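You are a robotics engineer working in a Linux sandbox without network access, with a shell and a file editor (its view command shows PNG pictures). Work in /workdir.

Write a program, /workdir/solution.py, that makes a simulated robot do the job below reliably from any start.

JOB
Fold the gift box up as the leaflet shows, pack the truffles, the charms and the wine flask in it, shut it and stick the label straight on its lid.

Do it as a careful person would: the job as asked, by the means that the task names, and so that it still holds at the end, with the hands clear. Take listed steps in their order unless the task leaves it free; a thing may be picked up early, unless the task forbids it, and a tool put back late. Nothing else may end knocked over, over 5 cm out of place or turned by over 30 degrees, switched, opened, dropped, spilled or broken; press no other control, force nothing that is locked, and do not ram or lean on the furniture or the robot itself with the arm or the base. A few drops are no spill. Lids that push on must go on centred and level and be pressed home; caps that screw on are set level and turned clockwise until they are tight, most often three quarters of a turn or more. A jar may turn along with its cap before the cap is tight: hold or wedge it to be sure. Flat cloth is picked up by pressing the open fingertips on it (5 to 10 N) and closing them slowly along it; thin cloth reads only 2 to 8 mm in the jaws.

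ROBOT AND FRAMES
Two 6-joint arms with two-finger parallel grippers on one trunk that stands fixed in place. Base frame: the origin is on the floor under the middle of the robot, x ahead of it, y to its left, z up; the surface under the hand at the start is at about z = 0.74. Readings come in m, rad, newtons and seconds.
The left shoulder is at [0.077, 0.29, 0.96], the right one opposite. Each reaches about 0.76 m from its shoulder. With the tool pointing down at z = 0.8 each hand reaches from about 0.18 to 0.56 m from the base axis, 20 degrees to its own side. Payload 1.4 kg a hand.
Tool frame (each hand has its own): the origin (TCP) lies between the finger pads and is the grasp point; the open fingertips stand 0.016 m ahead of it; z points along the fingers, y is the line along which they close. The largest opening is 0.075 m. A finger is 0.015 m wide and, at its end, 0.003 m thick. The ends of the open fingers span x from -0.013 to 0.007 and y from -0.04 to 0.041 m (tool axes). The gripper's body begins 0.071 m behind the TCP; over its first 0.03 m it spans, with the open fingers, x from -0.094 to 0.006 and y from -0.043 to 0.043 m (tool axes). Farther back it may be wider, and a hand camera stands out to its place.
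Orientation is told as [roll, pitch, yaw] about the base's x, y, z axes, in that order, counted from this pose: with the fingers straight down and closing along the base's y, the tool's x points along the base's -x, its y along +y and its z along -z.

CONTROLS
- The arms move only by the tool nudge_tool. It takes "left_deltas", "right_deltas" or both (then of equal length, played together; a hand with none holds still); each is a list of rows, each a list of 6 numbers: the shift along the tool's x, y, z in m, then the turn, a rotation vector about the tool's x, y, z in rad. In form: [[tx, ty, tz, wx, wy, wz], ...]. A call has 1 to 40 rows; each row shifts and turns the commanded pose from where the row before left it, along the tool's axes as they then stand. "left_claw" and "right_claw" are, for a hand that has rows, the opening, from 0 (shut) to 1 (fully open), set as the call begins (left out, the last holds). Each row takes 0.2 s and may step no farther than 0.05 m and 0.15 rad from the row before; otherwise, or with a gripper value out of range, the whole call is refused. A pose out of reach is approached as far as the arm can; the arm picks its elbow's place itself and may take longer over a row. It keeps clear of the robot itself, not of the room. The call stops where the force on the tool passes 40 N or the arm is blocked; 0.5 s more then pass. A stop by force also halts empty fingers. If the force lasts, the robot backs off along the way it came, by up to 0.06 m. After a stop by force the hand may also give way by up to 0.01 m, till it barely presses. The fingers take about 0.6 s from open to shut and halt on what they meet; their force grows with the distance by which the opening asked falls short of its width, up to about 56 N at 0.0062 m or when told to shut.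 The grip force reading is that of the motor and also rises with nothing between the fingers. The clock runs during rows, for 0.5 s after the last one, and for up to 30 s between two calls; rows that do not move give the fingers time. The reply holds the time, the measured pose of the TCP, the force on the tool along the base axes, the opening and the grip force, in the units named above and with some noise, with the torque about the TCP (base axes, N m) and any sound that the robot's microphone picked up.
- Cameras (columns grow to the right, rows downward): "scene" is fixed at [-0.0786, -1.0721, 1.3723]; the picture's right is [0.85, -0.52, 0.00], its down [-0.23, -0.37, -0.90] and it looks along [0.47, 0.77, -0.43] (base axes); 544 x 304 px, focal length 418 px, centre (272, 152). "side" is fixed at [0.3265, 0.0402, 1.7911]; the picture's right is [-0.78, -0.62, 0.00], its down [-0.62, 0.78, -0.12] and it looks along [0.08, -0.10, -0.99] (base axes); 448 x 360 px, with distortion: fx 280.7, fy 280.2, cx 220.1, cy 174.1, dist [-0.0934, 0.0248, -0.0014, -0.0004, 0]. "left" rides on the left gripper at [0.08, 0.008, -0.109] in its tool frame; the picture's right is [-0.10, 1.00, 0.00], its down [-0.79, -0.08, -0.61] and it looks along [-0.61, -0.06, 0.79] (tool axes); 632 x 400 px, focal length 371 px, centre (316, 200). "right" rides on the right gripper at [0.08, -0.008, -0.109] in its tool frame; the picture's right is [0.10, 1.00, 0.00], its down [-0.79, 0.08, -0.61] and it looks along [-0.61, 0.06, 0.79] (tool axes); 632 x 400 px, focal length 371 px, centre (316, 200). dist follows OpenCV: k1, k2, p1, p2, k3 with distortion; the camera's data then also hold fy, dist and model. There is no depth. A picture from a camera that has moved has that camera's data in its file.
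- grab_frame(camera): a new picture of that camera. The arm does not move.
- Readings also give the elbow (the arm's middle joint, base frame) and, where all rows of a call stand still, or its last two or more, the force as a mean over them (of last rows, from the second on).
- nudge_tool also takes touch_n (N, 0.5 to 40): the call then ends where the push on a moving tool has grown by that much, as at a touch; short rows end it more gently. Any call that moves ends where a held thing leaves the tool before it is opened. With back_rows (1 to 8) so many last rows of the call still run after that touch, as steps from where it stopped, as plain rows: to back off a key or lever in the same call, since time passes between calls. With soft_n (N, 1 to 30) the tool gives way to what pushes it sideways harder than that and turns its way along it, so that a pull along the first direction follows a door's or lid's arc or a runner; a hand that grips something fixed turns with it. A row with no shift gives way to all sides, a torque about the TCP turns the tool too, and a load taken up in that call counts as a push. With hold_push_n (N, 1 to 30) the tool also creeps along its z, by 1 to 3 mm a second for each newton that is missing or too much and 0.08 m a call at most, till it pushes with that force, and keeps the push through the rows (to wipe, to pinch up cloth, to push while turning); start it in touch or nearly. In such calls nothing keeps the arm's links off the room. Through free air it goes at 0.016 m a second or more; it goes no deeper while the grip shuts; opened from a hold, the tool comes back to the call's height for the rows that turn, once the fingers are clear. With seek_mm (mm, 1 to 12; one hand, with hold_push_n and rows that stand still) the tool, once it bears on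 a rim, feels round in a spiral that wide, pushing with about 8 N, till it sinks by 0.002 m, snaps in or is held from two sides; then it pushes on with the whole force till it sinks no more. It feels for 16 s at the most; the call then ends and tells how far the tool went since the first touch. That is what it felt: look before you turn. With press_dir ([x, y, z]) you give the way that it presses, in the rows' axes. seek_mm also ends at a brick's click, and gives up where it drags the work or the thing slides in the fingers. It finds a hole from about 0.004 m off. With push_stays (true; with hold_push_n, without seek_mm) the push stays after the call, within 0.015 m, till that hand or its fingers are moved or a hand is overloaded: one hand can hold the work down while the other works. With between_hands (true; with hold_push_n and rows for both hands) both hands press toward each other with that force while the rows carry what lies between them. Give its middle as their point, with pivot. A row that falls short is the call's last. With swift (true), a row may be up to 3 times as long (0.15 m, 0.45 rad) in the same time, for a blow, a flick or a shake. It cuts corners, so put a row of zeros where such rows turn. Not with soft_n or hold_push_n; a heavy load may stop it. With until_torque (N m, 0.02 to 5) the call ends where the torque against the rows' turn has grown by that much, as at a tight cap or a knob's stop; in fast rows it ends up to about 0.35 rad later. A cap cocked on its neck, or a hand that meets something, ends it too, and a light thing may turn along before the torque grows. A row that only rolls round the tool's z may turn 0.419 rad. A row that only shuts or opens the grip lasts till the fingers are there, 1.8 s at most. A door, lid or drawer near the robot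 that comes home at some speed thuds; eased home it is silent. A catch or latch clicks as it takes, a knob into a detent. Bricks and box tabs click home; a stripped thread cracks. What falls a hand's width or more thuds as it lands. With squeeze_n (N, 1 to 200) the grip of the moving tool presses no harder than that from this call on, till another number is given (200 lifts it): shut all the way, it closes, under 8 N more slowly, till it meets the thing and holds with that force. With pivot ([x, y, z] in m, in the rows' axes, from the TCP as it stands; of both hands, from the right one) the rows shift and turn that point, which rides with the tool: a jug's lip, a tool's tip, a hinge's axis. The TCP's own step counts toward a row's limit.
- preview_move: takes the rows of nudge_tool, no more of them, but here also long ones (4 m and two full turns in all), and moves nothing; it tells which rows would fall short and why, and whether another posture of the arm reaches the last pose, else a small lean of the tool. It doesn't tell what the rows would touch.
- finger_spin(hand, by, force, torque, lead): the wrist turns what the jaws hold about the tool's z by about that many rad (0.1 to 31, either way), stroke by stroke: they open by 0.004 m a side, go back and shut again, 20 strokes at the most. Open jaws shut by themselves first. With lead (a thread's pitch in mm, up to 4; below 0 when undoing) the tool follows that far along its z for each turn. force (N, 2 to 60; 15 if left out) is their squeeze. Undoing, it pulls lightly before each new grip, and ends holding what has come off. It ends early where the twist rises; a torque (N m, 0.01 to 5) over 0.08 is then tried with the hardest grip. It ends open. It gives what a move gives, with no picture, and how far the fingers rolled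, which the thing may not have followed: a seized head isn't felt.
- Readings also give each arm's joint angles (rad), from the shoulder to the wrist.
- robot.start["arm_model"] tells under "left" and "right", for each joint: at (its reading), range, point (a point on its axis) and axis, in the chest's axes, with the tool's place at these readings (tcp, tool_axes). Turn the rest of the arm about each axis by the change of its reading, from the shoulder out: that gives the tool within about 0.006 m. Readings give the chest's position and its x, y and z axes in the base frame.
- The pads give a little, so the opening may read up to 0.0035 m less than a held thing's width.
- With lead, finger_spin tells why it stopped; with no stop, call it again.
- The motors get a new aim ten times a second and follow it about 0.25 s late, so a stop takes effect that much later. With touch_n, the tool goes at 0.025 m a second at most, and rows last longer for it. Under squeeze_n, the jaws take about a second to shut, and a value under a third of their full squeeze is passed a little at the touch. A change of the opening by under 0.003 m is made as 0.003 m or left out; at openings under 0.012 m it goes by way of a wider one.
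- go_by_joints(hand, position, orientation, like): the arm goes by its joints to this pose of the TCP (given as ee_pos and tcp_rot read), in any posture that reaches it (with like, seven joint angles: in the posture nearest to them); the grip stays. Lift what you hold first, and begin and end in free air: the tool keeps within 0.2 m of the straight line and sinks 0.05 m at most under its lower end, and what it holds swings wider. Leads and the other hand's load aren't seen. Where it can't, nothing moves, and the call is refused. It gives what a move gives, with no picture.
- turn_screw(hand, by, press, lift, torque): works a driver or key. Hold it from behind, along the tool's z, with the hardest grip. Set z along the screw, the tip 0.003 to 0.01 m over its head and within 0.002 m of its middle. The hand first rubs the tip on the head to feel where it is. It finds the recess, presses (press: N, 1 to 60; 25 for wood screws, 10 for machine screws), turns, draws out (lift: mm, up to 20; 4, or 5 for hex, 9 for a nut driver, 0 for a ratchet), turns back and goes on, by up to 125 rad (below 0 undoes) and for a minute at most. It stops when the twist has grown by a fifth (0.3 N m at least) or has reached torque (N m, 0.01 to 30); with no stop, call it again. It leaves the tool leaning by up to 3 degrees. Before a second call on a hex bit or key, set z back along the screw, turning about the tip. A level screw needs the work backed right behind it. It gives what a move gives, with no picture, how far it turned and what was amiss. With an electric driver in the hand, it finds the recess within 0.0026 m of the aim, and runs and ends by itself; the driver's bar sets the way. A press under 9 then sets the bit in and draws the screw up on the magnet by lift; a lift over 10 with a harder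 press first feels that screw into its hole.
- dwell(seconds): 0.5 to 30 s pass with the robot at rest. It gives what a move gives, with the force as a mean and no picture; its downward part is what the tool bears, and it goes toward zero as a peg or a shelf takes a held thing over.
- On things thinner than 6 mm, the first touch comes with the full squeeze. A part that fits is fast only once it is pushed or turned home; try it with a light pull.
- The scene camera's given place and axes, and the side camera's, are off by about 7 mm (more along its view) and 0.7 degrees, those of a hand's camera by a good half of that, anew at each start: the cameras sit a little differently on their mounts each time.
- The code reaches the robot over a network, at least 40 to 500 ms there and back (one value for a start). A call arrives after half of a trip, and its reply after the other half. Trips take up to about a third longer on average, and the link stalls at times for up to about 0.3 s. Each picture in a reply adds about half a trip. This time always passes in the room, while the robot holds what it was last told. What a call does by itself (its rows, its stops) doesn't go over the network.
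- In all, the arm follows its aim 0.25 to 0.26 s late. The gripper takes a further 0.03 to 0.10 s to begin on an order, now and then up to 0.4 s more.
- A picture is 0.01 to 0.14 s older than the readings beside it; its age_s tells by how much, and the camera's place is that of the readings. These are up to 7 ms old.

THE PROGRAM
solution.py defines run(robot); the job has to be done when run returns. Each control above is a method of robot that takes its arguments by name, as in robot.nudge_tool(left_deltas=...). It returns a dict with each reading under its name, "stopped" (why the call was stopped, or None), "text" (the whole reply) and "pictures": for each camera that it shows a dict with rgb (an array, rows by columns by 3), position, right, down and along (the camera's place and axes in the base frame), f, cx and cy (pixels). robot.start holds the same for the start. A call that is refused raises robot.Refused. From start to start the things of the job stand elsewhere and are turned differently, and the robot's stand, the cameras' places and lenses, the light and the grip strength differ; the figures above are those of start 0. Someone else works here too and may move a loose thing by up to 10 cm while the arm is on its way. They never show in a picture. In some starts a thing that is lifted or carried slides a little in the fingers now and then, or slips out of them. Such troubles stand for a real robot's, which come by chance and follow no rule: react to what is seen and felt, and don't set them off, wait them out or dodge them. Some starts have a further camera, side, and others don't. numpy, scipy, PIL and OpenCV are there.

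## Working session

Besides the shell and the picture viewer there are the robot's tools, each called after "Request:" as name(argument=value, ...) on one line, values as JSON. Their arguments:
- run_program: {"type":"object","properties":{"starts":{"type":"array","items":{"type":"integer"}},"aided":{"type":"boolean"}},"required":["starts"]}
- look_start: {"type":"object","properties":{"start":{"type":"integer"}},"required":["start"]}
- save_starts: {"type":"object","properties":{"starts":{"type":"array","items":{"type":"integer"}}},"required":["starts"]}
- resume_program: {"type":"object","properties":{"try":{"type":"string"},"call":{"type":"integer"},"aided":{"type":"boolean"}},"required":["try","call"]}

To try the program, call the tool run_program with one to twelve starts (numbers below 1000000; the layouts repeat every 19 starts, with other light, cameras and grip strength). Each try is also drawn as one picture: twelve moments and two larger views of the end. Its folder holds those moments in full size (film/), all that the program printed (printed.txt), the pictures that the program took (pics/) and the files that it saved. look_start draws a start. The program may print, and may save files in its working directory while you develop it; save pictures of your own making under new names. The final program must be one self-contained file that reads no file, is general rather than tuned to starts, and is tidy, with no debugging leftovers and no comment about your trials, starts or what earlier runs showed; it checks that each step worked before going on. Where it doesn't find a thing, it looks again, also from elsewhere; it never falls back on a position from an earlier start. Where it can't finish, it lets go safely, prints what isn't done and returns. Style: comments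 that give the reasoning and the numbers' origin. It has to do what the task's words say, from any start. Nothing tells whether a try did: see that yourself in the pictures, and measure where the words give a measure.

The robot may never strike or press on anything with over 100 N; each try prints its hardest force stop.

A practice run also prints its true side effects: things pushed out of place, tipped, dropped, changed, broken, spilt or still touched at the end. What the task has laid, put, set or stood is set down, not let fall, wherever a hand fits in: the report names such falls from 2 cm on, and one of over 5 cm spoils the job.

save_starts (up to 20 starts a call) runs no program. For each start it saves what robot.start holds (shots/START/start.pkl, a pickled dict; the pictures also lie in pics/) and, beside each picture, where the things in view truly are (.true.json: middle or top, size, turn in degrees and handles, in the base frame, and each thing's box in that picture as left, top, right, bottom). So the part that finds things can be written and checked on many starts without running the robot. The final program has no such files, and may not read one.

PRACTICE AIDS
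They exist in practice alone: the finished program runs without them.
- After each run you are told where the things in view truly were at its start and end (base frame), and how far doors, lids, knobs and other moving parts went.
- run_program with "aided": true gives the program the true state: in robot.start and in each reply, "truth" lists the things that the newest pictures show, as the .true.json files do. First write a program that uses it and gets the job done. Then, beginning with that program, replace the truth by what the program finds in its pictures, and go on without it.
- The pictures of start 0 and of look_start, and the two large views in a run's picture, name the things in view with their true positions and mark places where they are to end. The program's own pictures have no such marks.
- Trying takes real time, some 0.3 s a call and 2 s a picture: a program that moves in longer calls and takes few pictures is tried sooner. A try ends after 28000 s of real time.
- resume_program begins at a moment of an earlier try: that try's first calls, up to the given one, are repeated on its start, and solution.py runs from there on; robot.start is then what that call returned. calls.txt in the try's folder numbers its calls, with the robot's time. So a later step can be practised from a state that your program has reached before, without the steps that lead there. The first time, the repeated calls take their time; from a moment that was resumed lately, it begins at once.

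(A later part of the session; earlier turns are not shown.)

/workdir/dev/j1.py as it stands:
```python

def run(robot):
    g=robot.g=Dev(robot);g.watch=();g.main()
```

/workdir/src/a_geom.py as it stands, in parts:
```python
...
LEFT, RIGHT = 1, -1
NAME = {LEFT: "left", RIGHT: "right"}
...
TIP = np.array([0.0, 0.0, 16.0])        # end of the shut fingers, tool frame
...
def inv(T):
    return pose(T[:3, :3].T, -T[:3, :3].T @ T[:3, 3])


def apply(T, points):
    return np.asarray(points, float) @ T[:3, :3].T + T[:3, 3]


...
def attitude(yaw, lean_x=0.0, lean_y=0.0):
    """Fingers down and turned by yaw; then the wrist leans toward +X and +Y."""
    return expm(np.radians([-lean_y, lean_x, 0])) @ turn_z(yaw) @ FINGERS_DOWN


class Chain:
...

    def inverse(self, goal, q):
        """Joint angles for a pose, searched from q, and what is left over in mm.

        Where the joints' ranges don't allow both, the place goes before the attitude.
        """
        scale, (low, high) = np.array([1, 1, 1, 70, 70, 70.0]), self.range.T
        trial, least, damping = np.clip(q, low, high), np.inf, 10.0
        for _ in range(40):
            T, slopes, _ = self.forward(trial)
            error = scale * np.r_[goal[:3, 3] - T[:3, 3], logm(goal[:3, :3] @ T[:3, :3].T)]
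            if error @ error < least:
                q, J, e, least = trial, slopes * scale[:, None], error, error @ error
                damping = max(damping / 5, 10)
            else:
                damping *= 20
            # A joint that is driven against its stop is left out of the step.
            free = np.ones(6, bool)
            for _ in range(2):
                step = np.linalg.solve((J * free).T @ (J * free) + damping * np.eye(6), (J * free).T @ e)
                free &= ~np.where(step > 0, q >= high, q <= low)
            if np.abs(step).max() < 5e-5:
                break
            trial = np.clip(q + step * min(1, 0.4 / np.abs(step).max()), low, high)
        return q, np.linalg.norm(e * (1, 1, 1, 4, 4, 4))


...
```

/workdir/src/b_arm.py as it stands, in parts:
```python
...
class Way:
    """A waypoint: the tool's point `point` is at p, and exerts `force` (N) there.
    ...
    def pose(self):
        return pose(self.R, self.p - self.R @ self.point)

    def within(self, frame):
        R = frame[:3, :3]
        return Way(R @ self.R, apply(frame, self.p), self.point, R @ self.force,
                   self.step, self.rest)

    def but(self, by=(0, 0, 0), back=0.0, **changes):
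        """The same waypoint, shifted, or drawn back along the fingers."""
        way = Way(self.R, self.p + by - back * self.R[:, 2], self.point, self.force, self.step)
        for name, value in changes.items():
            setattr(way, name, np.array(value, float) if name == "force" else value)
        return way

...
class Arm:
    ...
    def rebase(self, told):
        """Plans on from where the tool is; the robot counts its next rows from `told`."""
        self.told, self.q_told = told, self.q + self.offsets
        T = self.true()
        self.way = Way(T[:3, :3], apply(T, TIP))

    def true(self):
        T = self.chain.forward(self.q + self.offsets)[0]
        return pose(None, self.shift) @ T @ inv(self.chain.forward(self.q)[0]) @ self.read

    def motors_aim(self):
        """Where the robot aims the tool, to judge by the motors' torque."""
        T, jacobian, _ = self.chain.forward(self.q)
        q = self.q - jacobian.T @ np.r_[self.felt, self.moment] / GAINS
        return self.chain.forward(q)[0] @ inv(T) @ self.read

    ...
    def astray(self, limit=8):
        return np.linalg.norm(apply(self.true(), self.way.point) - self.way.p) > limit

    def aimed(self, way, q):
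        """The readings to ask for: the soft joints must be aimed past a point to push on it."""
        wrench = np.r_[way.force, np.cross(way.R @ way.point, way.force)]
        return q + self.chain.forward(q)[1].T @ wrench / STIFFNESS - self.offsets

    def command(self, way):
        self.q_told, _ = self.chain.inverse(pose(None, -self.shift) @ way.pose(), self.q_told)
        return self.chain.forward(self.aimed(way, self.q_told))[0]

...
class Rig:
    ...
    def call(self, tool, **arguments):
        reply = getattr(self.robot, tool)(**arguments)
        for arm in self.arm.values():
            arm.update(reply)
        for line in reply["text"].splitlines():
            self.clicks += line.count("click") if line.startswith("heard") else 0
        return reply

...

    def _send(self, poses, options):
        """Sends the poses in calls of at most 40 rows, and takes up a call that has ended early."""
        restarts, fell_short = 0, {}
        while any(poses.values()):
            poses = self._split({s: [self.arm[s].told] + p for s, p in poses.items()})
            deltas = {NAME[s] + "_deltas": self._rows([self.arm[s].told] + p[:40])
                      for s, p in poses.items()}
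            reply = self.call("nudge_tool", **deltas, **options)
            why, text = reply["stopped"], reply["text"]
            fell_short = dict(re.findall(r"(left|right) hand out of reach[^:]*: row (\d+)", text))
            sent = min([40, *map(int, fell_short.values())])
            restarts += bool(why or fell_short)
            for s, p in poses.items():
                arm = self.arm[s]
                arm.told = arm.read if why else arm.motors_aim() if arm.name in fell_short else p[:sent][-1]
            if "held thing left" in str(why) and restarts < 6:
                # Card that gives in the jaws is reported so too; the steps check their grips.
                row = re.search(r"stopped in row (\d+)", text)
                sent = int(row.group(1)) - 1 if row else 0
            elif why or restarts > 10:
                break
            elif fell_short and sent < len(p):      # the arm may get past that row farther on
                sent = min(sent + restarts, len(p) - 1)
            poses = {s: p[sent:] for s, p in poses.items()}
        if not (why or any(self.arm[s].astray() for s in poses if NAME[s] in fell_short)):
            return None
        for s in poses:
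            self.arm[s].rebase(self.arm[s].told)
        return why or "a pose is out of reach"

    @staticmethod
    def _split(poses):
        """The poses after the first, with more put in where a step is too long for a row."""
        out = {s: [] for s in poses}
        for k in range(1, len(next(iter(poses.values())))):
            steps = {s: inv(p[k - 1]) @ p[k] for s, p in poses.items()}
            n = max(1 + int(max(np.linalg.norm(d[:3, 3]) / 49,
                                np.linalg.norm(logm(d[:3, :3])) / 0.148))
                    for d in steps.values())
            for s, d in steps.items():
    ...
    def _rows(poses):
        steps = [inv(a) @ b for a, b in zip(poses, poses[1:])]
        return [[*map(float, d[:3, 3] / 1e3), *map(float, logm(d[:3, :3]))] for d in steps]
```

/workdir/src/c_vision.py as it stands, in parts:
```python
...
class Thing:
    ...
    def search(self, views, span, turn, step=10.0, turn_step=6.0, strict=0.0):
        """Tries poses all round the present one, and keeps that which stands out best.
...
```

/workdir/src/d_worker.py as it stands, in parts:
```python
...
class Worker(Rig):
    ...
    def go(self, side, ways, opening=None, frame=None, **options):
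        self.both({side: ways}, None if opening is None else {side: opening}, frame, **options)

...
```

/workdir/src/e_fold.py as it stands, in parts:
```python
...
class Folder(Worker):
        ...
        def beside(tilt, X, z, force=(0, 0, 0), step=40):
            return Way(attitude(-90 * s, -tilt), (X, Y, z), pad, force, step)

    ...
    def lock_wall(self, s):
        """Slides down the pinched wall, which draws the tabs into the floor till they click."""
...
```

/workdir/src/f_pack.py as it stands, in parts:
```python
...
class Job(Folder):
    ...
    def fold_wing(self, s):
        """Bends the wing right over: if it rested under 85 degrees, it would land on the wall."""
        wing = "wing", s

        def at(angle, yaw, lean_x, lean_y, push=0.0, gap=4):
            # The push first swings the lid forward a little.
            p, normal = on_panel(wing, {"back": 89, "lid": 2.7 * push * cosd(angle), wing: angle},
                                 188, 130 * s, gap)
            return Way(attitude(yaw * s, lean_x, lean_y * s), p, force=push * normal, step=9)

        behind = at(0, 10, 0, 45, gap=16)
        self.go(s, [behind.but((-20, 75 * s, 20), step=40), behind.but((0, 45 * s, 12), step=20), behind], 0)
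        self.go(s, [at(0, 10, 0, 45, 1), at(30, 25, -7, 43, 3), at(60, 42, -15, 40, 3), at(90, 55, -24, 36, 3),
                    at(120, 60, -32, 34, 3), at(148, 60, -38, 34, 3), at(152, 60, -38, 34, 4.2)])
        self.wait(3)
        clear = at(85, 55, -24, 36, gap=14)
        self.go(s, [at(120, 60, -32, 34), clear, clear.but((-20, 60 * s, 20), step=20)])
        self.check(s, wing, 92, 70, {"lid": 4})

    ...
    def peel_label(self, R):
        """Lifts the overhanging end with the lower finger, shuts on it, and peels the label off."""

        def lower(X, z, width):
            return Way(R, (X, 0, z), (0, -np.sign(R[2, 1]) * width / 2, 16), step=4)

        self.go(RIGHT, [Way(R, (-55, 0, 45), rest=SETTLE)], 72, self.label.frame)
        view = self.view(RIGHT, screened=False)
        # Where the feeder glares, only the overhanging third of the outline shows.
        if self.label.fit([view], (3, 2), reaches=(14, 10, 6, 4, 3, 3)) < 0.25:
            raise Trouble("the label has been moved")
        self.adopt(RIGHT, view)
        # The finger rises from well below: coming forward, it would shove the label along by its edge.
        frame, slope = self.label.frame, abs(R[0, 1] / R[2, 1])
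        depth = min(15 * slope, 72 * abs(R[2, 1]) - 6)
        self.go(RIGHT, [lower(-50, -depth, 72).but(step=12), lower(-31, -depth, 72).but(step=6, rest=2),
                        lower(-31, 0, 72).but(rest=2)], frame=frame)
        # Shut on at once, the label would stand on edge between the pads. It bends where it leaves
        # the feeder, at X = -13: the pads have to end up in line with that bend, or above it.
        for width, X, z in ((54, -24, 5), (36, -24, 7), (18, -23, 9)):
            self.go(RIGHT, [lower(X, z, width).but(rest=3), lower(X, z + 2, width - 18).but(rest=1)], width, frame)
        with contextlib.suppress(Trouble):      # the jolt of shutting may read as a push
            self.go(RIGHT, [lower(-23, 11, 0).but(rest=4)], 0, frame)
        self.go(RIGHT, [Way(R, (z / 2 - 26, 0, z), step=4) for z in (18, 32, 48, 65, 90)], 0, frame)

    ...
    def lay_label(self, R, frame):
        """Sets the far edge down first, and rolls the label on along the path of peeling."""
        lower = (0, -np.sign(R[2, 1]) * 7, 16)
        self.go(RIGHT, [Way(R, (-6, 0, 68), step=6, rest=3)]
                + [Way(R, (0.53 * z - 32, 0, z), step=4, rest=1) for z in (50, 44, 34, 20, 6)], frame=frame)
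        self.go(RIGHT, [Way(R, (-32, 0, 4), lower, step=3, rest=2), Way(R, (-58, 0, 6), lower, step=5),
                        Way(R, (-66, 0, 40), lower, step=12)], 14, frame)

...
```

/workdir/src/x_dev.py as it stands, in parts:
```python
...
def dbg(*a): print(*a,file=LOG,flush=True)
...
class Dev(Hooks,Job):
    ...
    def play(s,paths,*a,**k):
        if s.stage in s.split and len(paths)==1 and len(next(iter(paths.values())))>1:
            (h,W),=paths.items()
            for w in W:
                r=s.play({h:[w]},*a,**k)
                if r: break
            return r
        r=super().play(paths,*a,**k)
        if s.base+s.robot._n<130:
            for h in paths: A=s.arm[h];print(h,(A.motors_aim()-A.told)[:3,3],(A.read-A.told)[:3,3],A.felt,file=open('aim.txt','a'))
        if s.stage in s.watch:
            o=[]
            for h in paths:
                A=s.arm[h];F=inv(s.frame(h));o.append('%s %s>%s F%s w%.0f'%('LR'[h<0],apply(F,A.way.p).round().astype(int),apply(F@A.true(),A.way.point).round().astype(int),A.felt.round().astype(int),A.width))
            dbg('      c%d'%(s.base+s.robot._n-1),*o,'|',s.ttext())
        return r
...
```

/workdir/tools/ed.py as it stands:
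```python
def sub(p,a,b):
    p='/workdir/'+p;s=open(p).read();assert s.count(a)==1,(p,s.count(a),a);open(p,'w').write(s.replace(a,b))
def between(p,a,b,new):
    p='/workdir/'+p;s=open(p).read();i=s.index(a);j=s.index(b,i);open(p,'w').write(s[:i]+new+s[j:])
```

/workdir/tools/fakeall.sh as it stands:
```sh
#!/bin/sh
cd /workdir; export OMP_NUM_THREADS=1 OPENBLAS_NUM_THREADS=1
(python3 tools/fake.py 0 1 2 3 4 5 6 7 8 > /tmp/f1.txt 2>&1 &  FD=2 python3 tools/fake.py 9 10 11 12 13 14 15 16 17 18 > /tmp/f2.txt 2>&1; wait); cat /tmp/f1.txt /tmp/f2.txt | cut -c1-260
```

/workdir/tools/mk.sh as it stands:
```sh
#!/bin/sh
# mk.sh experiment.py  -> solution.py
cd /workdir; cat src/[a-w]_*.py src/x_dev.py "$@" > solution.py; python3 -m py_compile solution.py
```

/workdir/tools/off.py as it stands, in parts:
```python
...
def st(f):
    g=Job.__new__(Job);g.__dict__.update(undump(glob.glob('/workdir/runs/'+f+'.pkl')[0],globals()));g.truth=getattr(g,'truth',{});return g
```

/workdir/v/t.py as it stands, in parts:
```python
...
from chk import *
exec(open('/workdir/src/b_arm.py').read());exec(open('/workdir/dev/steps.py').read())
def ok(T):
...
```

```bash
cd /workdir; PYTHONPATH=tools python3 - <<'E'
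from ed import *
sub('src/a_geom.py','''    def inverse(self, goal, q):
        """Joint angles for a pose, searched from q, and what is left over in mm.

        Where the joints' ranges don't allow both, the place goes before the attitude.
        """
        scale, (low, high) = np.array([1, 1, 1, 70, 70, 70.0]), self.range.T
''','''    def inverse(self, goal, q, bias=0.0):
        """Joint angles for a pose, searched from q, and what is left over in mm.

        They stay in range with `bias` added, too. Where the ranges don't allow both, the
        place goes before the attitude.
        """
        scale, (low, high) = np.array([1, 1, 1, 70, 70, 70.0]), self.range.T
        low, high = np.maximum(low, low - bias), np.minimum(high, high - bias)
''')
sub('src/b_arm.py','''        self.q_told, _ = self.chain.inverse(pose(None, -self.shift) @ way.pose(), self.q_told)
''','''        bias = self.aimed(way, self.q_told) - self.q_told
        self.q_told, _ = self.chain.inverse(pose(None, -self.shift) @ way.pose(), self.q_told, bias)
''')
sub('src/b_arm.py','''        """Where the robot aims the tool, to judge by the motors' torque."""
''','''        """Where the robot aims the tool, to judge by the motors' torque."""
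        if np.linalg.norm(self.felt) < 3:       # that much is friction
            return self.read
''')
between('src/x_dev.py',"        if s.base+s.robot._n<130:","        if s.stage in s.watch:","")
E
cat > dev/k1.py <<'E'

def run(robot):
    g=robot.g=Dev(robot,'116_start127/c204',204);g.watch=('lock_wall',);g.keep=False;call=g.call
    def c2(tool,**k):
        r=call(tool,**k);dbg('   L',r['left_force'],r['left_moment'],r['left_width'],apply(inv(g.box.frame)@g.arm[1].true(),TIP));return r
    g.call=c2
    try: g.lock_wall(-1)
    except Trouble as t: print('STOP',str(t)[:60])
E
tools/mk.sh dev/k1.py; ls runs/116_start127/film/
```

```text
00_0s.png
01_36s.png
02_72s.png
03_97s.png
04_138s.png
05_197s.png
06_228s.png
07_294s.png
08_390s.png
09_459s.png
10_506s.png
11_538s.png
```

Request:
resume_program(try="116_start127", call=204, aided=true)

```text
start 127: the program ran to its end; ended at 548 s after 9 calls; force stops 0; side effects: gift box right side is still touched; gift box right inner is still touched; gift box left side is still touched; gift box left inner is still touched; gift box flap is still touched; picture: runs/117_start127/film.png
truly, at the start (base frame, m): gift box middle [0.362, -0.05, 0.741], turned -108.0 degrees; truffles middle [0.423, 0.322, 0.753], turned -73.0 degrees; gift box inside top [0.366, -0.051, 0.743], turned -108.0 degrees; charms middle [0.342, 0.297, 0.753], turned -73.0 degrees; wine flask middle [0.505, 0.347, 0.755], turned 17.0 degrees; label middle [0.386, -0.453, 0.815], turned -71.0 degrees; gift box left inner wall middle [0.425, 0.146, 0.741], turned to 0.0 degrees (shut 90.0, open 0.0); gift tray middle [0.423, 0.322, 0.746], turned -73.0 degrees; gift box left wall top middle [0.413, 0.11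, 0.741], turned to 0.0 degrees (shut 90.0, open 0.0); gift box left front ear middle [0.311, 0.087, 0.741], turned to -0.0 degrees (shut 90.0, open 0.0); label feeder middle [0.427, -0.439, 0.777], turned -71.0 degrees; gift box left outer wall middle [0.401, 0.073, 0.741], turned to -0.0 degrees (shut 90.0, open 0.0); gift box right inner wall middle [0.299, -0.246, 0.741], turned to 0.0 degrees (shut 90.0, open 0.0); gift box left back ear middle [0.483, 0.032, 0.741], turned to 0.0 degrees (shut 90.0, open 0.0); gift box right wall top middle [0.311, -0.21, 0.741], turned to 0.0 degrees (shut 90.0, open 0.0); gift box front wall middle [0.275, -0.022, 0.741], turned to 0.0 degrees (shut 90.0, open 0.0)
truly, at the end (base frame, m): gift box middle [0.348, 0.052, 0.741], turned -90.0 degrees; truffles middle [0.424, 0.323, 0.753], turned -73.0 degrees; gift box inside top [0.352, 0.052, 0.743], turned -90.0 degrees; charms middle [0.342, 0.299, 0.753], turned -73.0 degrees; wine flask middle [0.505, 0.347, 0.755], turned 17.0 degrees; label middle [0.386, -0.453, 0.815], turned -71.0 degrees; gift box right front ear middle [0.316, -0.038, 0.776], turned to 89.5 degrees (shut 90.0, open 0.0); gift box left front ear middle [0.316, 0.142, 0.776], turned to 89.6 degrees (shut 90.0, open 0.0); gift box right outer wall middle [0.348, -0.041, 0.777], turned to 89.9 degrees (shut 90.0, open 0.0); gift box right inner wall middle [0.348, -0.035, 0.779], turned to 99.7 degrees (shut 90.0, open 0.0); gift box left outer wall middle [0.348, 0.145, 0.777], turned to 90.0 degrees (shut 90.0, open 0.0); gift box left inner wall middle [0.348, 0.139, 0.778], turned to 97.5 degrees (shut 90.0, open 0.0); gift box right wall top middle [0.348, -0.038, 0.813], turned to 80.7 degrees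 (shut 90.0, open 0.0); gift box left wall top middle [0.348, 0.142, 0.813], turned to 83.0 degrees (shut 90.0, open 0.0); gift box right back ear middle [0.381, -0.038, 0.777], turned to 89.5 degrees (shut 90.0, open 0.0); gift box left back ear middle [0.381, 0.142, 0.777], turned to 89.6 degrees (shut 90.0, open 0.0)
truly, parts that move: gift box left inner wall turns from 90 (shut) to 0 (open) degrees: 0 at the start, 0 to 111.4 on the way, 97.5 at the end; gift box left wall top turns from 90 (shut) to 0 (open) degrees: 0 at the start, -0.1 to 97.1 on the way, 83 at the end; gift box left front ear turns from 90 (shut) to 0 (open) degrees: -0 at the start, -27.9 to 146.1 on the way, 89.6 at the end; gift box left outer wall turns from 90 (shut) to 0 (open) degrees: -0 at the start, -0.6 to 90.3 on the way, 90 at the end; gift box right inner wall turns from 90 (shut) to 0 (open) degrees: 0 at the start, -0.1 to 110.1 on the way, 99.7 at the end; gift box left back ear turns from 90 (shut) to 0 (open) degrees: 0 at the start, -0.1 to 131.4 on the way, 89.6 at the end; gift box right wall top turns from 90 (shut) to 0 (open) degrees: 0 at the start, 0 to 99.2 on the way, 80.7 at the end; gift box front wall turns from 90 (shut) to 0 (open) degrees: 0 at the start, -51.7 to 147.3 on the way, 90 at the end
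```

```bash
cd /workdir; sed 's/B~.*li=/li=/; s/rbe.*ri=/ri=/' runs/117_start127/dbg.txt | cut -c1-170
```

```text
   L [-0.7, 1.4, 7.7] [-0.01, -0.03, 0.08] 0.0084 [-30.0  86.6   8.7]
      c205 R [-25 -83  10]>[-25 -79  12] F[-2 -2  3] w36 | li=98 lo=90 lt=83 ri=70 ro=89 rt=91 box(348 52 y0 t0)
   L [1.0, 1.1, 7.6] [-0.05, 0.0, 0.05] 0.0084 [-30.1  87.2   8.7]
      c206 R [-25 -88  10]>[-26 -87  11] F[2 1 4] w8 | li=97 lo=90 lt=83 ri=110 ro=90 rt=70 box(348 53 y0 t0)
   L [-0.5, 1.7, 7.3] [-0.06, 0.0, 0.06] 0.0084 [-30.1  87.2   8.7]
      c207 R [-25 -90  38]>[-26 -89  37] F[ 0  0 -1] w20 | li=97 lo=90 lt=83 ri=109 ro=90 rt=69 box(348 53 y0 t0)
   L [-0.3, 1.4, 8.1] [0.01, 0.02, 0.06] 0.0084 [-30.0  86.5   8.7]
      c208 R [-25 -90  38]>[-26 -89  38] F[2 2 0] w9 | li=98 lo=90 lt=83 ri=104 ro=90 rt=77 box(348 52 y0 t0)
   L [0.9, 1.2, 6.2] [0.06, 0.18, 0.06] 0.0084 [-29.9  86.4   8.7]
      c209 R [-25 -90  34]>[-28 -93  32] F[-1  1 26] w9 | li=98 lo=90 lt=83 ri=103 ro=90 rt=77 box(348 52 y0 t0)
   !! heard: click, click
   L [0.3, 0.4, 7.4] [0.03, 0.16, 0.06] 0.0084 [-29.9  86.4   8.7]
      c210 R [-25 -90  28]>[-30 -94  28] F[-2 -1 32] w9 | li=98 lo=90 lt=83 ri=100 ro=90 rt=81 box(348 52 y0 t0)
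   L [-0.4, 1.3, 7.4] [-0.08, -0.16, 0.07] 0.0084 [-30.0  86.4   8.7]
      c211 R [-25 -90  28]>[-26 -90  35] F[-2 -1 18] w9 | li=98 lo=90 lt=83 ri=100 ro=90 rt=81 box(348 52 y0 t0)
   L [-1.7, 1.2, 8.3] [-0.06, -0.11, 0.08] 0.0084 [-30.0  86.4   8.7]
      c212 R [-25 -90  10]>[-26 -89  11] F[0 1 1] w22 | li=98 lo=90 lt=83 ri=99 ro=90 rt=81 box(348 52 y0 t0)
   L [-0.7, 0.5, 8.3] [0.0, -0.04, 0.06] 0.0084 [-30.0  86.4   8.7]
      c213 R [-25 -90  10]>[-26 -89  11] F[0 0 1] w8 | li=98 lo=90 lt=83 ri=100 ro=90 rt=81 box(348 52 y0 t0)
548 c204 lock_wall R | li=98 lo=90 lt=83 ri=100 ro=90 rt=81 box(348 52 y0 t0)
```

```bash
cd /workdir; PYTHONPATH=tools python3 - <<'E'
from ed import *
between('src/b_arm.py','    def _send(self, poses, options):','    @staticmethod\n    def _split','''    def _send(self, poses, options):
        """Sends the poses in calls of at most 40 rows, and takes up a call that has ended early."""
        restarts, why, fell_short = 0, None, {}
        while any(poses.values()) and restarts < 10:
            poses = self._split({s: [self.arm[s].told] + p for s, p in poses.items()})
            deltas = {NAME[s] + "_deltas": self._rows([self.arm[s].told] + p[:40])
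                      for s, p in poses.items()}
            reply = self.call("nudge_tool", **deltas, **options)
            why, text, count = reply["stopped"], reply["text"], len(next(iter(poses.values())))
            fell_short = dict(re.findall(r"(left|right) hand out of reach[^:]*: row (\\d+)", text))
            sent = min([40, *map(int, fell_short.values())])
            stop = re.search(r"stopped in row (\\d+) \\((left|right)", text)
            if stop:
                struck = LEFT if stop[2] == "left" else RIGHT
                path = poses.setdefault(struck, [self.arm[struck].told] * count)
                # Card that gives in the jaws is reported as lost, and the jolt of shutting jaws as a
                # push on a hand that stands still. Neither does harm; the steps check their grips.
                harmless = "held thing left" in why or np.ptp([T[:3, 3] for T in path], axis=0).max() < 2
            for s, p in poses.items():
                arm = self.arm[s]
                arm.told = arm.read if why else arm.motors_aim() if arm.name in fell_short else p[:sent][-1]
            restarts += 3 if why else bool(fell_short)
            if why:
                if not (stop and harmless):
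                    break
                sent = int(stop[1]) - 1
            elif fell_short and sent < count:       # the arm may get past that row farther on
                sent = min(sent + restarts, count - 1)
            poses = {s: p[sent:] for s, p in poses.items()}
        if not (why or any(self.arm[s].astray() for s in poses if NAME[s] in fell_short)):
            return None
        for s in poses:
            self.arm[s].rebase(self.arm[s].told)
        return why or "a pose is out of reach"

''')
sub('src/f_pack.py','''        with contextlib.suppress(Trouble):      # the jolt of shutting may read as a push
            self.go(RIGHT, [lower(-23, 11, 0).but(rest=4)], 0, frame)
''','''        self.go(RIGHT, [lower(-23, 11, 0).but(rest=4)], 0, frame)
''')
sub('src/f_pack.py','Way(R, (0.53 * z - 32, 0, z), step=4, rest=1)','Way(R, (0.53 * z - 35, 0, z), step=4, rest=1)')
sub('src/f_pack.py','[Way(R, (-32, 0, 4), lower, step=3, rest=2), Way(R, (-58, 0, 6), lower, step=5),','[Way(R, (-35, 0, 4), lower, step=3, rest=2), Way(R, (-60, 0, 6), lower, step=5),')
sub('src/f_pack.py','Way(R, (-6, 0, 68), step=6, rest=3)','Way(R, (-8, 0, 68), step=6, rest=3)')
E
grep -a -h "stopped in row" runs/*/dbg.txt | grep -a "!!" | sed 's/.*stopped in row [0-9]*//; s/[0-9][0-9]* N/N N/' | cut -c1-70 | sort | uniq -c | sort -rn | head; grep -n "cal " runs/11[26]*/dbg.txt | cut -c6-130
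```

```text
     46  (left hand): the force on the tool passed its limit at N N (the readi
     12  (left hand): the held thing left the tool; the commanded pose is now 
     10  (right hand): the force on the tool passed its limit at N N (the read
      1  (left hand): the arm was blocked (forearm on something outside); the 
112_start102/dbg.txt:3:54 cal t box e(-2.0 -1.2 y0.0) [-0.9  0.8 -0.7  1.3 -2.2  0.3] [ 0.1 -0.1  0.3  0.4  0.8  0.7]
112_start103/dbg.txt:4:65 cal t box e(7.7 9.7 y1.3) [-2.3  0.5 -0.2  0.6 -1.5 -2.7] [ 1.2 -0.8  0.2 -3.7 -1.5  1.4]
112_start105/dbg.txt:1:54 cal t box e(-7.8 -5.4 y-2.4) [ 2.4  0.3 -0.3 -1.0  1.0 -0.1] [-3.0  0.6  0.6  3.1 -1.8  1.7]
112_start106/dbg.txt:1:54 cal t box e(-1.0 10.0 y1.7) [-0.9  0.3  0.1  2.1  0.9 -1.1] [ 1.9 -0.3  0.1 -2.0 -0.0 -1.9]
112_start107/dbg.txt:1:58 cal t box e(-6.3 1.2 y0.1) [-0.5  0.9 -0.8  2.4 -0.9 -1.8] [-0.4  0.3 -0.0  1.3 -0.9  2.5]
112_start96/dbg.txt:2:54 cal t box e(-3.6 -0.1 y-0.7) [ 1.7 -0.5  0.7 -0.8  2.7  0.1] [0.0 0.1 0.3 0.6 0.7 0.2]
116_start115/dbg.txt:2:64 cal t box e(-3.9 -1.1 y-0.8) [ 1.8 -0.2  0.4 -0.7  2.6 -0.2] [-0.0  0.1  0.3  0.8  0.7  0.1]
116_start124/dbg.txt:5:65 cal t box e(-7.2 -6.4 y-2.5) [ 2.4  0.2 -0.4 -1.1  0.9 -0.0] [-3.2  0.7  0.6  3.3 -1.8  1.5]
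116_start125/dbg.txt:2:56 cal t box e(-0.3 9.6 y1.5) [-0.9  0.5 -0.2  2.2  0.8 -1.6] [ 1.9 -0.2  0.2 -2.0  0.1 -1.5]
116_start127/dbg.txt:1:66 cal t box e(-13.1 4.2 y1.0) [-0.8  0.7 -0.0  3.8 -1.4 -7.7] [ 1.1 -0.3  0.4  1.6  1.3  6.2]
116_start128/dbg.txt:1:58 cal t box e(8.3 16.7 y2.3) [-2.1  0.9 -0.7  2.1  2.9 -0.6] [ 3.2 -1.3  0.9 -6.5  0.3  1.0]
116_start129/dbg.txt:1:58 cal t box e(-1.4 -1.3 y-0.0) [ 0.1  0.6 -0.2  1.1  1.8  8.4] [-0.1 -0.6  0.6 -0.7 -0.2 -0.3]
116_start130/dbg.txt:2:69 cal t box e(-6.7 2.0 y-0.3) [ 0.7  0.4 -0.1  1.2  1.1 -3.7] [ 0.3  0.3 -0.1  1.0 -0.5 -1.6]
116_start132/dbg.txt:1:59 cal t box e(-5.1 1.3 y0.2) [-0.7  1.1 -0.7  2.8  0.2  1.1] [ 1.7 -0.1  0.1 -0.3  1.4 -2.4]
```

```bash
cd /workdir; PYTHONPATH=tools python3 - <<'E'
from ed import *
between('src/b_arm.py','    def _send(self, poses, options):','    @staticmethod\n    def _split','''    def _send(self, poses, options):
        """Sends the poses in calls of at most 40 rows, and takes up a call that has ended early."""
        restarts, why, fell_short = 0, None, {}
        while any(poses.values()) and restarts < 10:
            poses = self._split({s: [self.arm[s].told] + p for s, p in poses.items()})
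            rows = {s: self._rows([self.arm[s].told] + p[:40]) for s, p in poses.items()}
            reply = self.call("nudge_tool", **{NAME[s] + "_deltas": rows[s] for s in rows}, **options)
            why, text = reply["stopped"], reply["text"]
            fell_short = dict(re.findall(r"(left|right) hand out of reach[^:]*: row (\\d+)", text))
            sent = min([40, *map(int, fell_short.values())])
            for s, p in poses.items():
                arm = self.arm[s]
                arm.told = arm.read if why else arm.motors_aim() if arm.name in fell_short else p[:sent][-1]
            if why:
                sent, restarts = self._rows_done(text, rows), restarts + 3
                if sent is None:
                    break
            elif fell_short:
                restarts += 1
                if sent < len(p):       # the arm may get past that row farther on
                    sent = min(sent + restarts, len(p) - 1)
            poses = {s: p[sent:] for s, p in poses.items()}
        if not (why or any(self.arm[s].astray() for s in poses if NAME[s] in fell_short)):
            return None
        for s in poses:
            self.arm[s].rebase(self.arm[s].told)
        return why or "a pose is out of reach"

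    def _rows_done(self, text, rows):
        """How many rows ran before a stop, if it was a harmless one.

        Card that gives in the jaws is reported as lost, and the jolt of shutting jaws as a push
        on a hand that stands still. The steps check their own grips.
        """
        stop = re.search(r"stopped in row (\\d+) \\((left|right)", text)
        if not stop:
            return None
        s = LEFT if stop[2] == "left" else RIGHT
        if s not in rows:       # the stop has taken the push off the holding hand
            aim, self.arm[s].told = self.arm[s].told, self.arm[s].read
            self._send({s: [aim]}, {})
        elif "held thing left" not in text and np.abs(rows[s])[:, :3].sum() > 0.002:
            return None
        return int(stop[1]) - 1

''')
E
tools/mk.sh dev/j1.py; tools/fakeall.sh
```

```text
0 t=743 328,-43,1 331,-78,-3 331,0,-1 331,51,0 362,-32,26 342,10,10 ([0.0, 0.0], 52, 0, 1) 
     
1 t=758 328,-51,3 335,-95,0 330,-5,0 333,49,0 365,-16,26 355,-11,16 ([0.0, 0.0], 52, 12, -1) 
     rotR-1@fold_win:1843
2 t=740 316,3,1 334,-11,-3 335,-1,-3 344,116,-4 371,-2,26 362,38,13 ([0.0, 0.0], 52, 0, 1) 
     shelfL-1@overfold:1421
3 t=758 320,-25,0 333,-62,2 330,-1,0 340,51,2 358,-1,27 349,-18,16 ([0.0, 0.0], 52, 12, -1) 
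     
4 t=747 317,-141,-1 327,-180,0 329,-84,-6 332,-5,3 357,-121,27 336,-64,8 ([0.0, 0.0], 58, 0, 1) 
     rotR-2@lift_fro:1361 rotL-2@close_li:1888
5 t=741 319,-61,1 332,-104,1 330,-1,0 341,48,2 358,-37,27 351,-7,16 ([0.0, 0.0], 52, 12, -1) 
     arms-1@lift_fro:1348 rotR-1@fold_win:1843
6 t=742 327,-34,0 334,-65,-1 338,1,0 333,50,-1 362,-1,27 349,19,11 ([0.0, 0.0], 52, 0, 1) 
     
7 t=726 321,-20,0 331,-16,-1 330,-1,0 330,65,0 357,0,27 341,7,9 ([0.0, 0.0], 52, 0, 1) 
     
8 t=730 320,-43,0 329,-75,-2 330,0,0 330,50,0 358,-11,27 344,8,10 ([0.0, 0.0], 52, 0, 1) 
     
9 t=728 337,-80,1 334,-121,-3 349,-11,-3 347,51,-4 387,-38,21 346,5,8 ([0.0, 0.0], 52, 0, 1) 
     arms-9@lift_fro:1350 shelfL-10@carry:1264/shut:1931 shelfL-10@look:983/work:1909 shelfL-10@fold_win:1843
10 t=757 320,-28,0 329,-67,1 330,0,0 331,51,0 358,-4,27 350,-10,17 ([0.0, 0.0], 52, 12, -1) 
     
11 t=728 335,-13,3 331,-9,-1 338,-2,-1 339,64,-2 374,4,25 345,55,8 ([0.0, 0.0], 52, 0, 1) 
     shelfL-2@carry:1264/shut:1931 shelfL-2@look:983/work:1909 shelfL-2@fold_win:1843
12 t=761 320,-54,0 331,-102,1 330,-1,0 330,50,0 358,-31,27 350,-21,16 ([0.0, 0.0], 52, 12, -1) 
     
13 t=734 321,-37,0 330,-65,3 330,1,0 332,51,1 358,0,27 348,-19,16 ([0.0, 0.0], 52, 12, -1) 
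     
14 t=721 320,-14,0 330,-9,0 330,0,0 332,103,1 358,-1,27 351,-3,17 ([0.0, 0.0], 52, 12, -1) 
     rotR-2@fold_win:1843
15 t=741 317,-66,-1 331,-105,0 330,-1,0 331,51,1 358,-45,27 341,12,11 ([0.0, 0.0], 52, 0, 1) 
     
16 t=742 321,-19,0 330,-10,0 330,0,0 336,93,1 362,0,26 354,3,17 ([0.0, 0.0], 52, 12, -1) 
     rotR-1@fold_win:1843
17 t=737 338,-133,7 331,-152,0 333,-40,0 329,-5,-1 362,-81,26 338,-25,12 ([0.0, 0.0], 52, 0, 1) 
     
18 t=734 321,-18,0 331,-21,0 331,1,0 333,47,1 358,0,27 348,-23,16 ([0.0, 0.0], 52, 12, -1) 
     
```

```bash
cd /workdir; cat > /tmp/t1.py <<'E'
import sys;sys.path.insert(0,'/workdir/tools')
from off import *
g=st('116_start128/c300');A=g.arm[-1];s=-1
for p in ((56,-205,154),(76,-175,146),(76,-130,134)):
  for yaw,lx,ly in ((10,0,45),(10,-8,45),(10,-15,45),(10,0,35),(10,-8,35),(25,0,45),(0,0,45),(10,0,55)):
    w=Way(attitude(yaw*s,lx,ly*s),p).within(g.box.frame);q,m=A.chain.inverse(w.pose(),A.chain.at);print(p,yaw,lx,ly,np.degrees(q).round(),round(m))
E
python3 /tmp/t1.py; sed -n '/^def attitude/,/^$/p' src/a_geom.py; sed -n '/^def attitude/,+12p' src/a_geom.py | tail -8
```

```text
(56, -205, 154) 10 0 45 [  1.0  58.0  47.0  88.0  47.0 -10.0] 0
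(56, -205, 154) 10 -8 45 [-0.0 48.0 65.0 72.0 45.0 -7.0] 0
(56, -205, 154) 10 -15 45 [-1.0 40.0 78.0 59.0 43.0 -5.0] 0
(56, -205, 154) 10 0 35 [ 3.0 54.0 51.0 83.0 56.0 -4.0] 0
(56, -205, 154) 10 -8 35 [ 3.0 43.0 69.0 68.0 54.0 -2.0] 0
(56, -205, 154) 25 0 45 [-0.0 59.0 49.0 87.0 47.0  4.0] 0
(56, -205, 154) 0 0 45 [  1.0  58.0  47.0  88.0  47.0 -19.0] 0
(56, -205, 154) 10 0 55 [ -2.0  60.0  50.0  88.0  38.0 -14.0] 13
(76, -175, 146) 10 0 45 [ 5.0 62.0 42.0 86.0 46.0 -4.0] 0
(76, -175, 146) 10 -8 45 [ 4.0 50.0 63.0 68.0 44.0 -1.0] 0
(76, -175, 146) 10 -15 45 [ 3.0 42.0 77.0 53.0 43.0  2.0] 0
(76, -175, 146) 10 0 35 [ 7.0 58.0 45.0 82.0 55.0  1.0] 0
(76, -175, 146) 10 -8 35 [ 7.0 46.0 65.0 65.0 54.0  3.0] 0
(76, -175, 146) 25 0 45 [ 4.0 62.0 44.0 85.0 46.0  9.0] 0
(76, -175, 146) 0 0 45 [  5.0  62.0  41.0  86.0  46.0 -13.0] 0
(76, -175, 146) 10 0 55 [ 2.0 65.0 42.0 88.0 37.0 -9.0] 7
(76, -130, 134) 10 0 45 [10.0 58.0 53.0 74.0 45.0  3.0] 0
(76, -130, 134) 10 -8 45 [ 9.0 47.0 71.0 57.0 44.0  7.0] 0
(76, -130, 134) 10 -15 45 [ 9.0 40.0 84.0 43.0 44.0 10.0] 0
(76, -130, 134) 10 0 35 [13.0 55.0 53.0 73.0 55.0  7.0] 0
(76, -130, 134) 10 -8 35 [12.0 45.0 71.0 57.0 55.0 10.0] 0
(76, -130, 134) 25 0 45 [ 9.0 57.0 55.0 73.0 45.0 17.0] 0
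(76, -130, 134) 0 0 45 [10.0 57.0 53.0 75.0 45.0 -6.0] 0
(76, -130, 134) 10 0 55 [ 8.0 62.0 51.0 77.0 36.0 -2.0] 0
def attitude(yaw, lean_x=0.0, lean_y=0.0):
    """Fingers down and turned by yaw; then the wrist leans toward +X and +Y."""
    return expm(np.radians([-lean_y, lean_x, 0])) @ turn_z(yaw) @ FINGERS_DOWN

class Chain:
    """One arm's kinematics, from the model that the robot gives at the start."""
    JOINTS = [0, 1, 3, 4, 5, 6]         # the third of the seven readings is a dummy

    def __init__(self, model, chest):
        self.at = np.array(model["at"])[self.JOINTS]
        self.range = np.array(model["range"])[self.JOINTS]
        self.points = apply(chest, 1e3 * np.array(model["point"])[self.JOINTS])
```

```bash
cd /workdir; PYTHONPATH=tools python3 - <<'E'
from ed import *
sub('src/f_pack.py','''        behind = at(0, 10, 0, 45, gap=16)
        self.go(s, [behind.but((-20, 75 * s, 20), step=40), behind.but((0, 45 * s, 12), step=20), behind], 0)
        self.go(s, [at(0, 10, 0, 45, 1), at(30, 25, -7, 43, 3),''','''        beside, behind = at(0, 10, -9, 45, gap=16), at(0, 10, -3, 45, gap=16)
        self.go(s, [beside.but((-20, 75 * s, 20), step=40), beside.but((0, 45 * s, 12), step=20), behind], 0)
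        self.go(s, [at(0, 10, -3, 45, 1), at(30, 25, -8, 43, 3),''')
E
for r in 124 130; do grep -a -B1 -A1 "held thing" runs/116_start$r/dbg.txt | sed 's/|.*box(/| box(/' | cut -c1-120; done; grep -a -h -A1 "held thing" runs/1*/dbg.txt | grep -av "held thing\|^--" | cut -c1-40;  cat runs/116_*/dbg.txt | grep -a "fold_wing\|fold_tuck\|set_front\|flip\|close_lid" | grep -av TROUBLE | python3 -c "
import sys,re
D={}
for l in sys.stdin:
    w=l.split();k=w[2]+(w[3] if w[3] in 'LR' else '');key={'fold_wingL':'lw','fold_wingR':'rw','fold_tuck':'T','set_front':'F','flip':'B','close_lid':'L'}[k]
    m=re.search(r' '+key+r'[=~](-?\d+)',l);D.setdefault(k,[]).append(m and m[1])
for k,v in D.items(): print(k,*v)"
```

```text
    look L v91 q0.99  e(-5.7 -9.6 y-1.7) rt-4 ri+4 lw+12 T+11 sh [-1.1  2.5  3.8]
   !! stopped in row 11 (left hand): the held thing left the tool; the commanded pose is now the measured one
    look L v93 q1.00  e(-4.9 -9.4 y-2.6) rt-3 ri+4 sh [-0.8  2.8  3.3]
    look L v87 q0.99  e(-6.3 2.7 y0.8) rt-3 ri+4 lw+9 rw-5 T+13 sh [-2.3  2.9  3.0]
   !! stopped in row 8 (left hand): the held thing left the tool; the commanded pose is now the measured one
    settle off 2.7
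      c357 L [-35  25 109]>[-20  25 113]
      c353 L [-42  25  70]>[-44  27  70]
    look L v93 q1.00  e(-4.9 -9.4 y-2.6)
    settle off 2.7
flip 66 65 66 66 67 66 66 66
set_front 90 90 89 90 90 90 90 90
fold_wingR 93 95 95 92 98 92
fold_wingL 93 90 91 89 94 92
fold_tuck 48 47 50 51 50 51
close_lid 91 91 91 91 91 91
```

```bash
cd /workdir; tools/mk.sh dev/j1.py; python3 tools/fake.py 9 | cut -c1-250
```

```text
9 t=728 337,-80,1 334,-121,-3 349,-11,-3 347,51,-4 387,-38,21 360,5,13 ([0.0, 0.0], 52, 0, 1) 
     arms-9@lift_fro:1350 shelfL-7@carry:1264/shut:1931 shelfL-7@look:983/work:1909 shelfL-7@fold_win:1843
```

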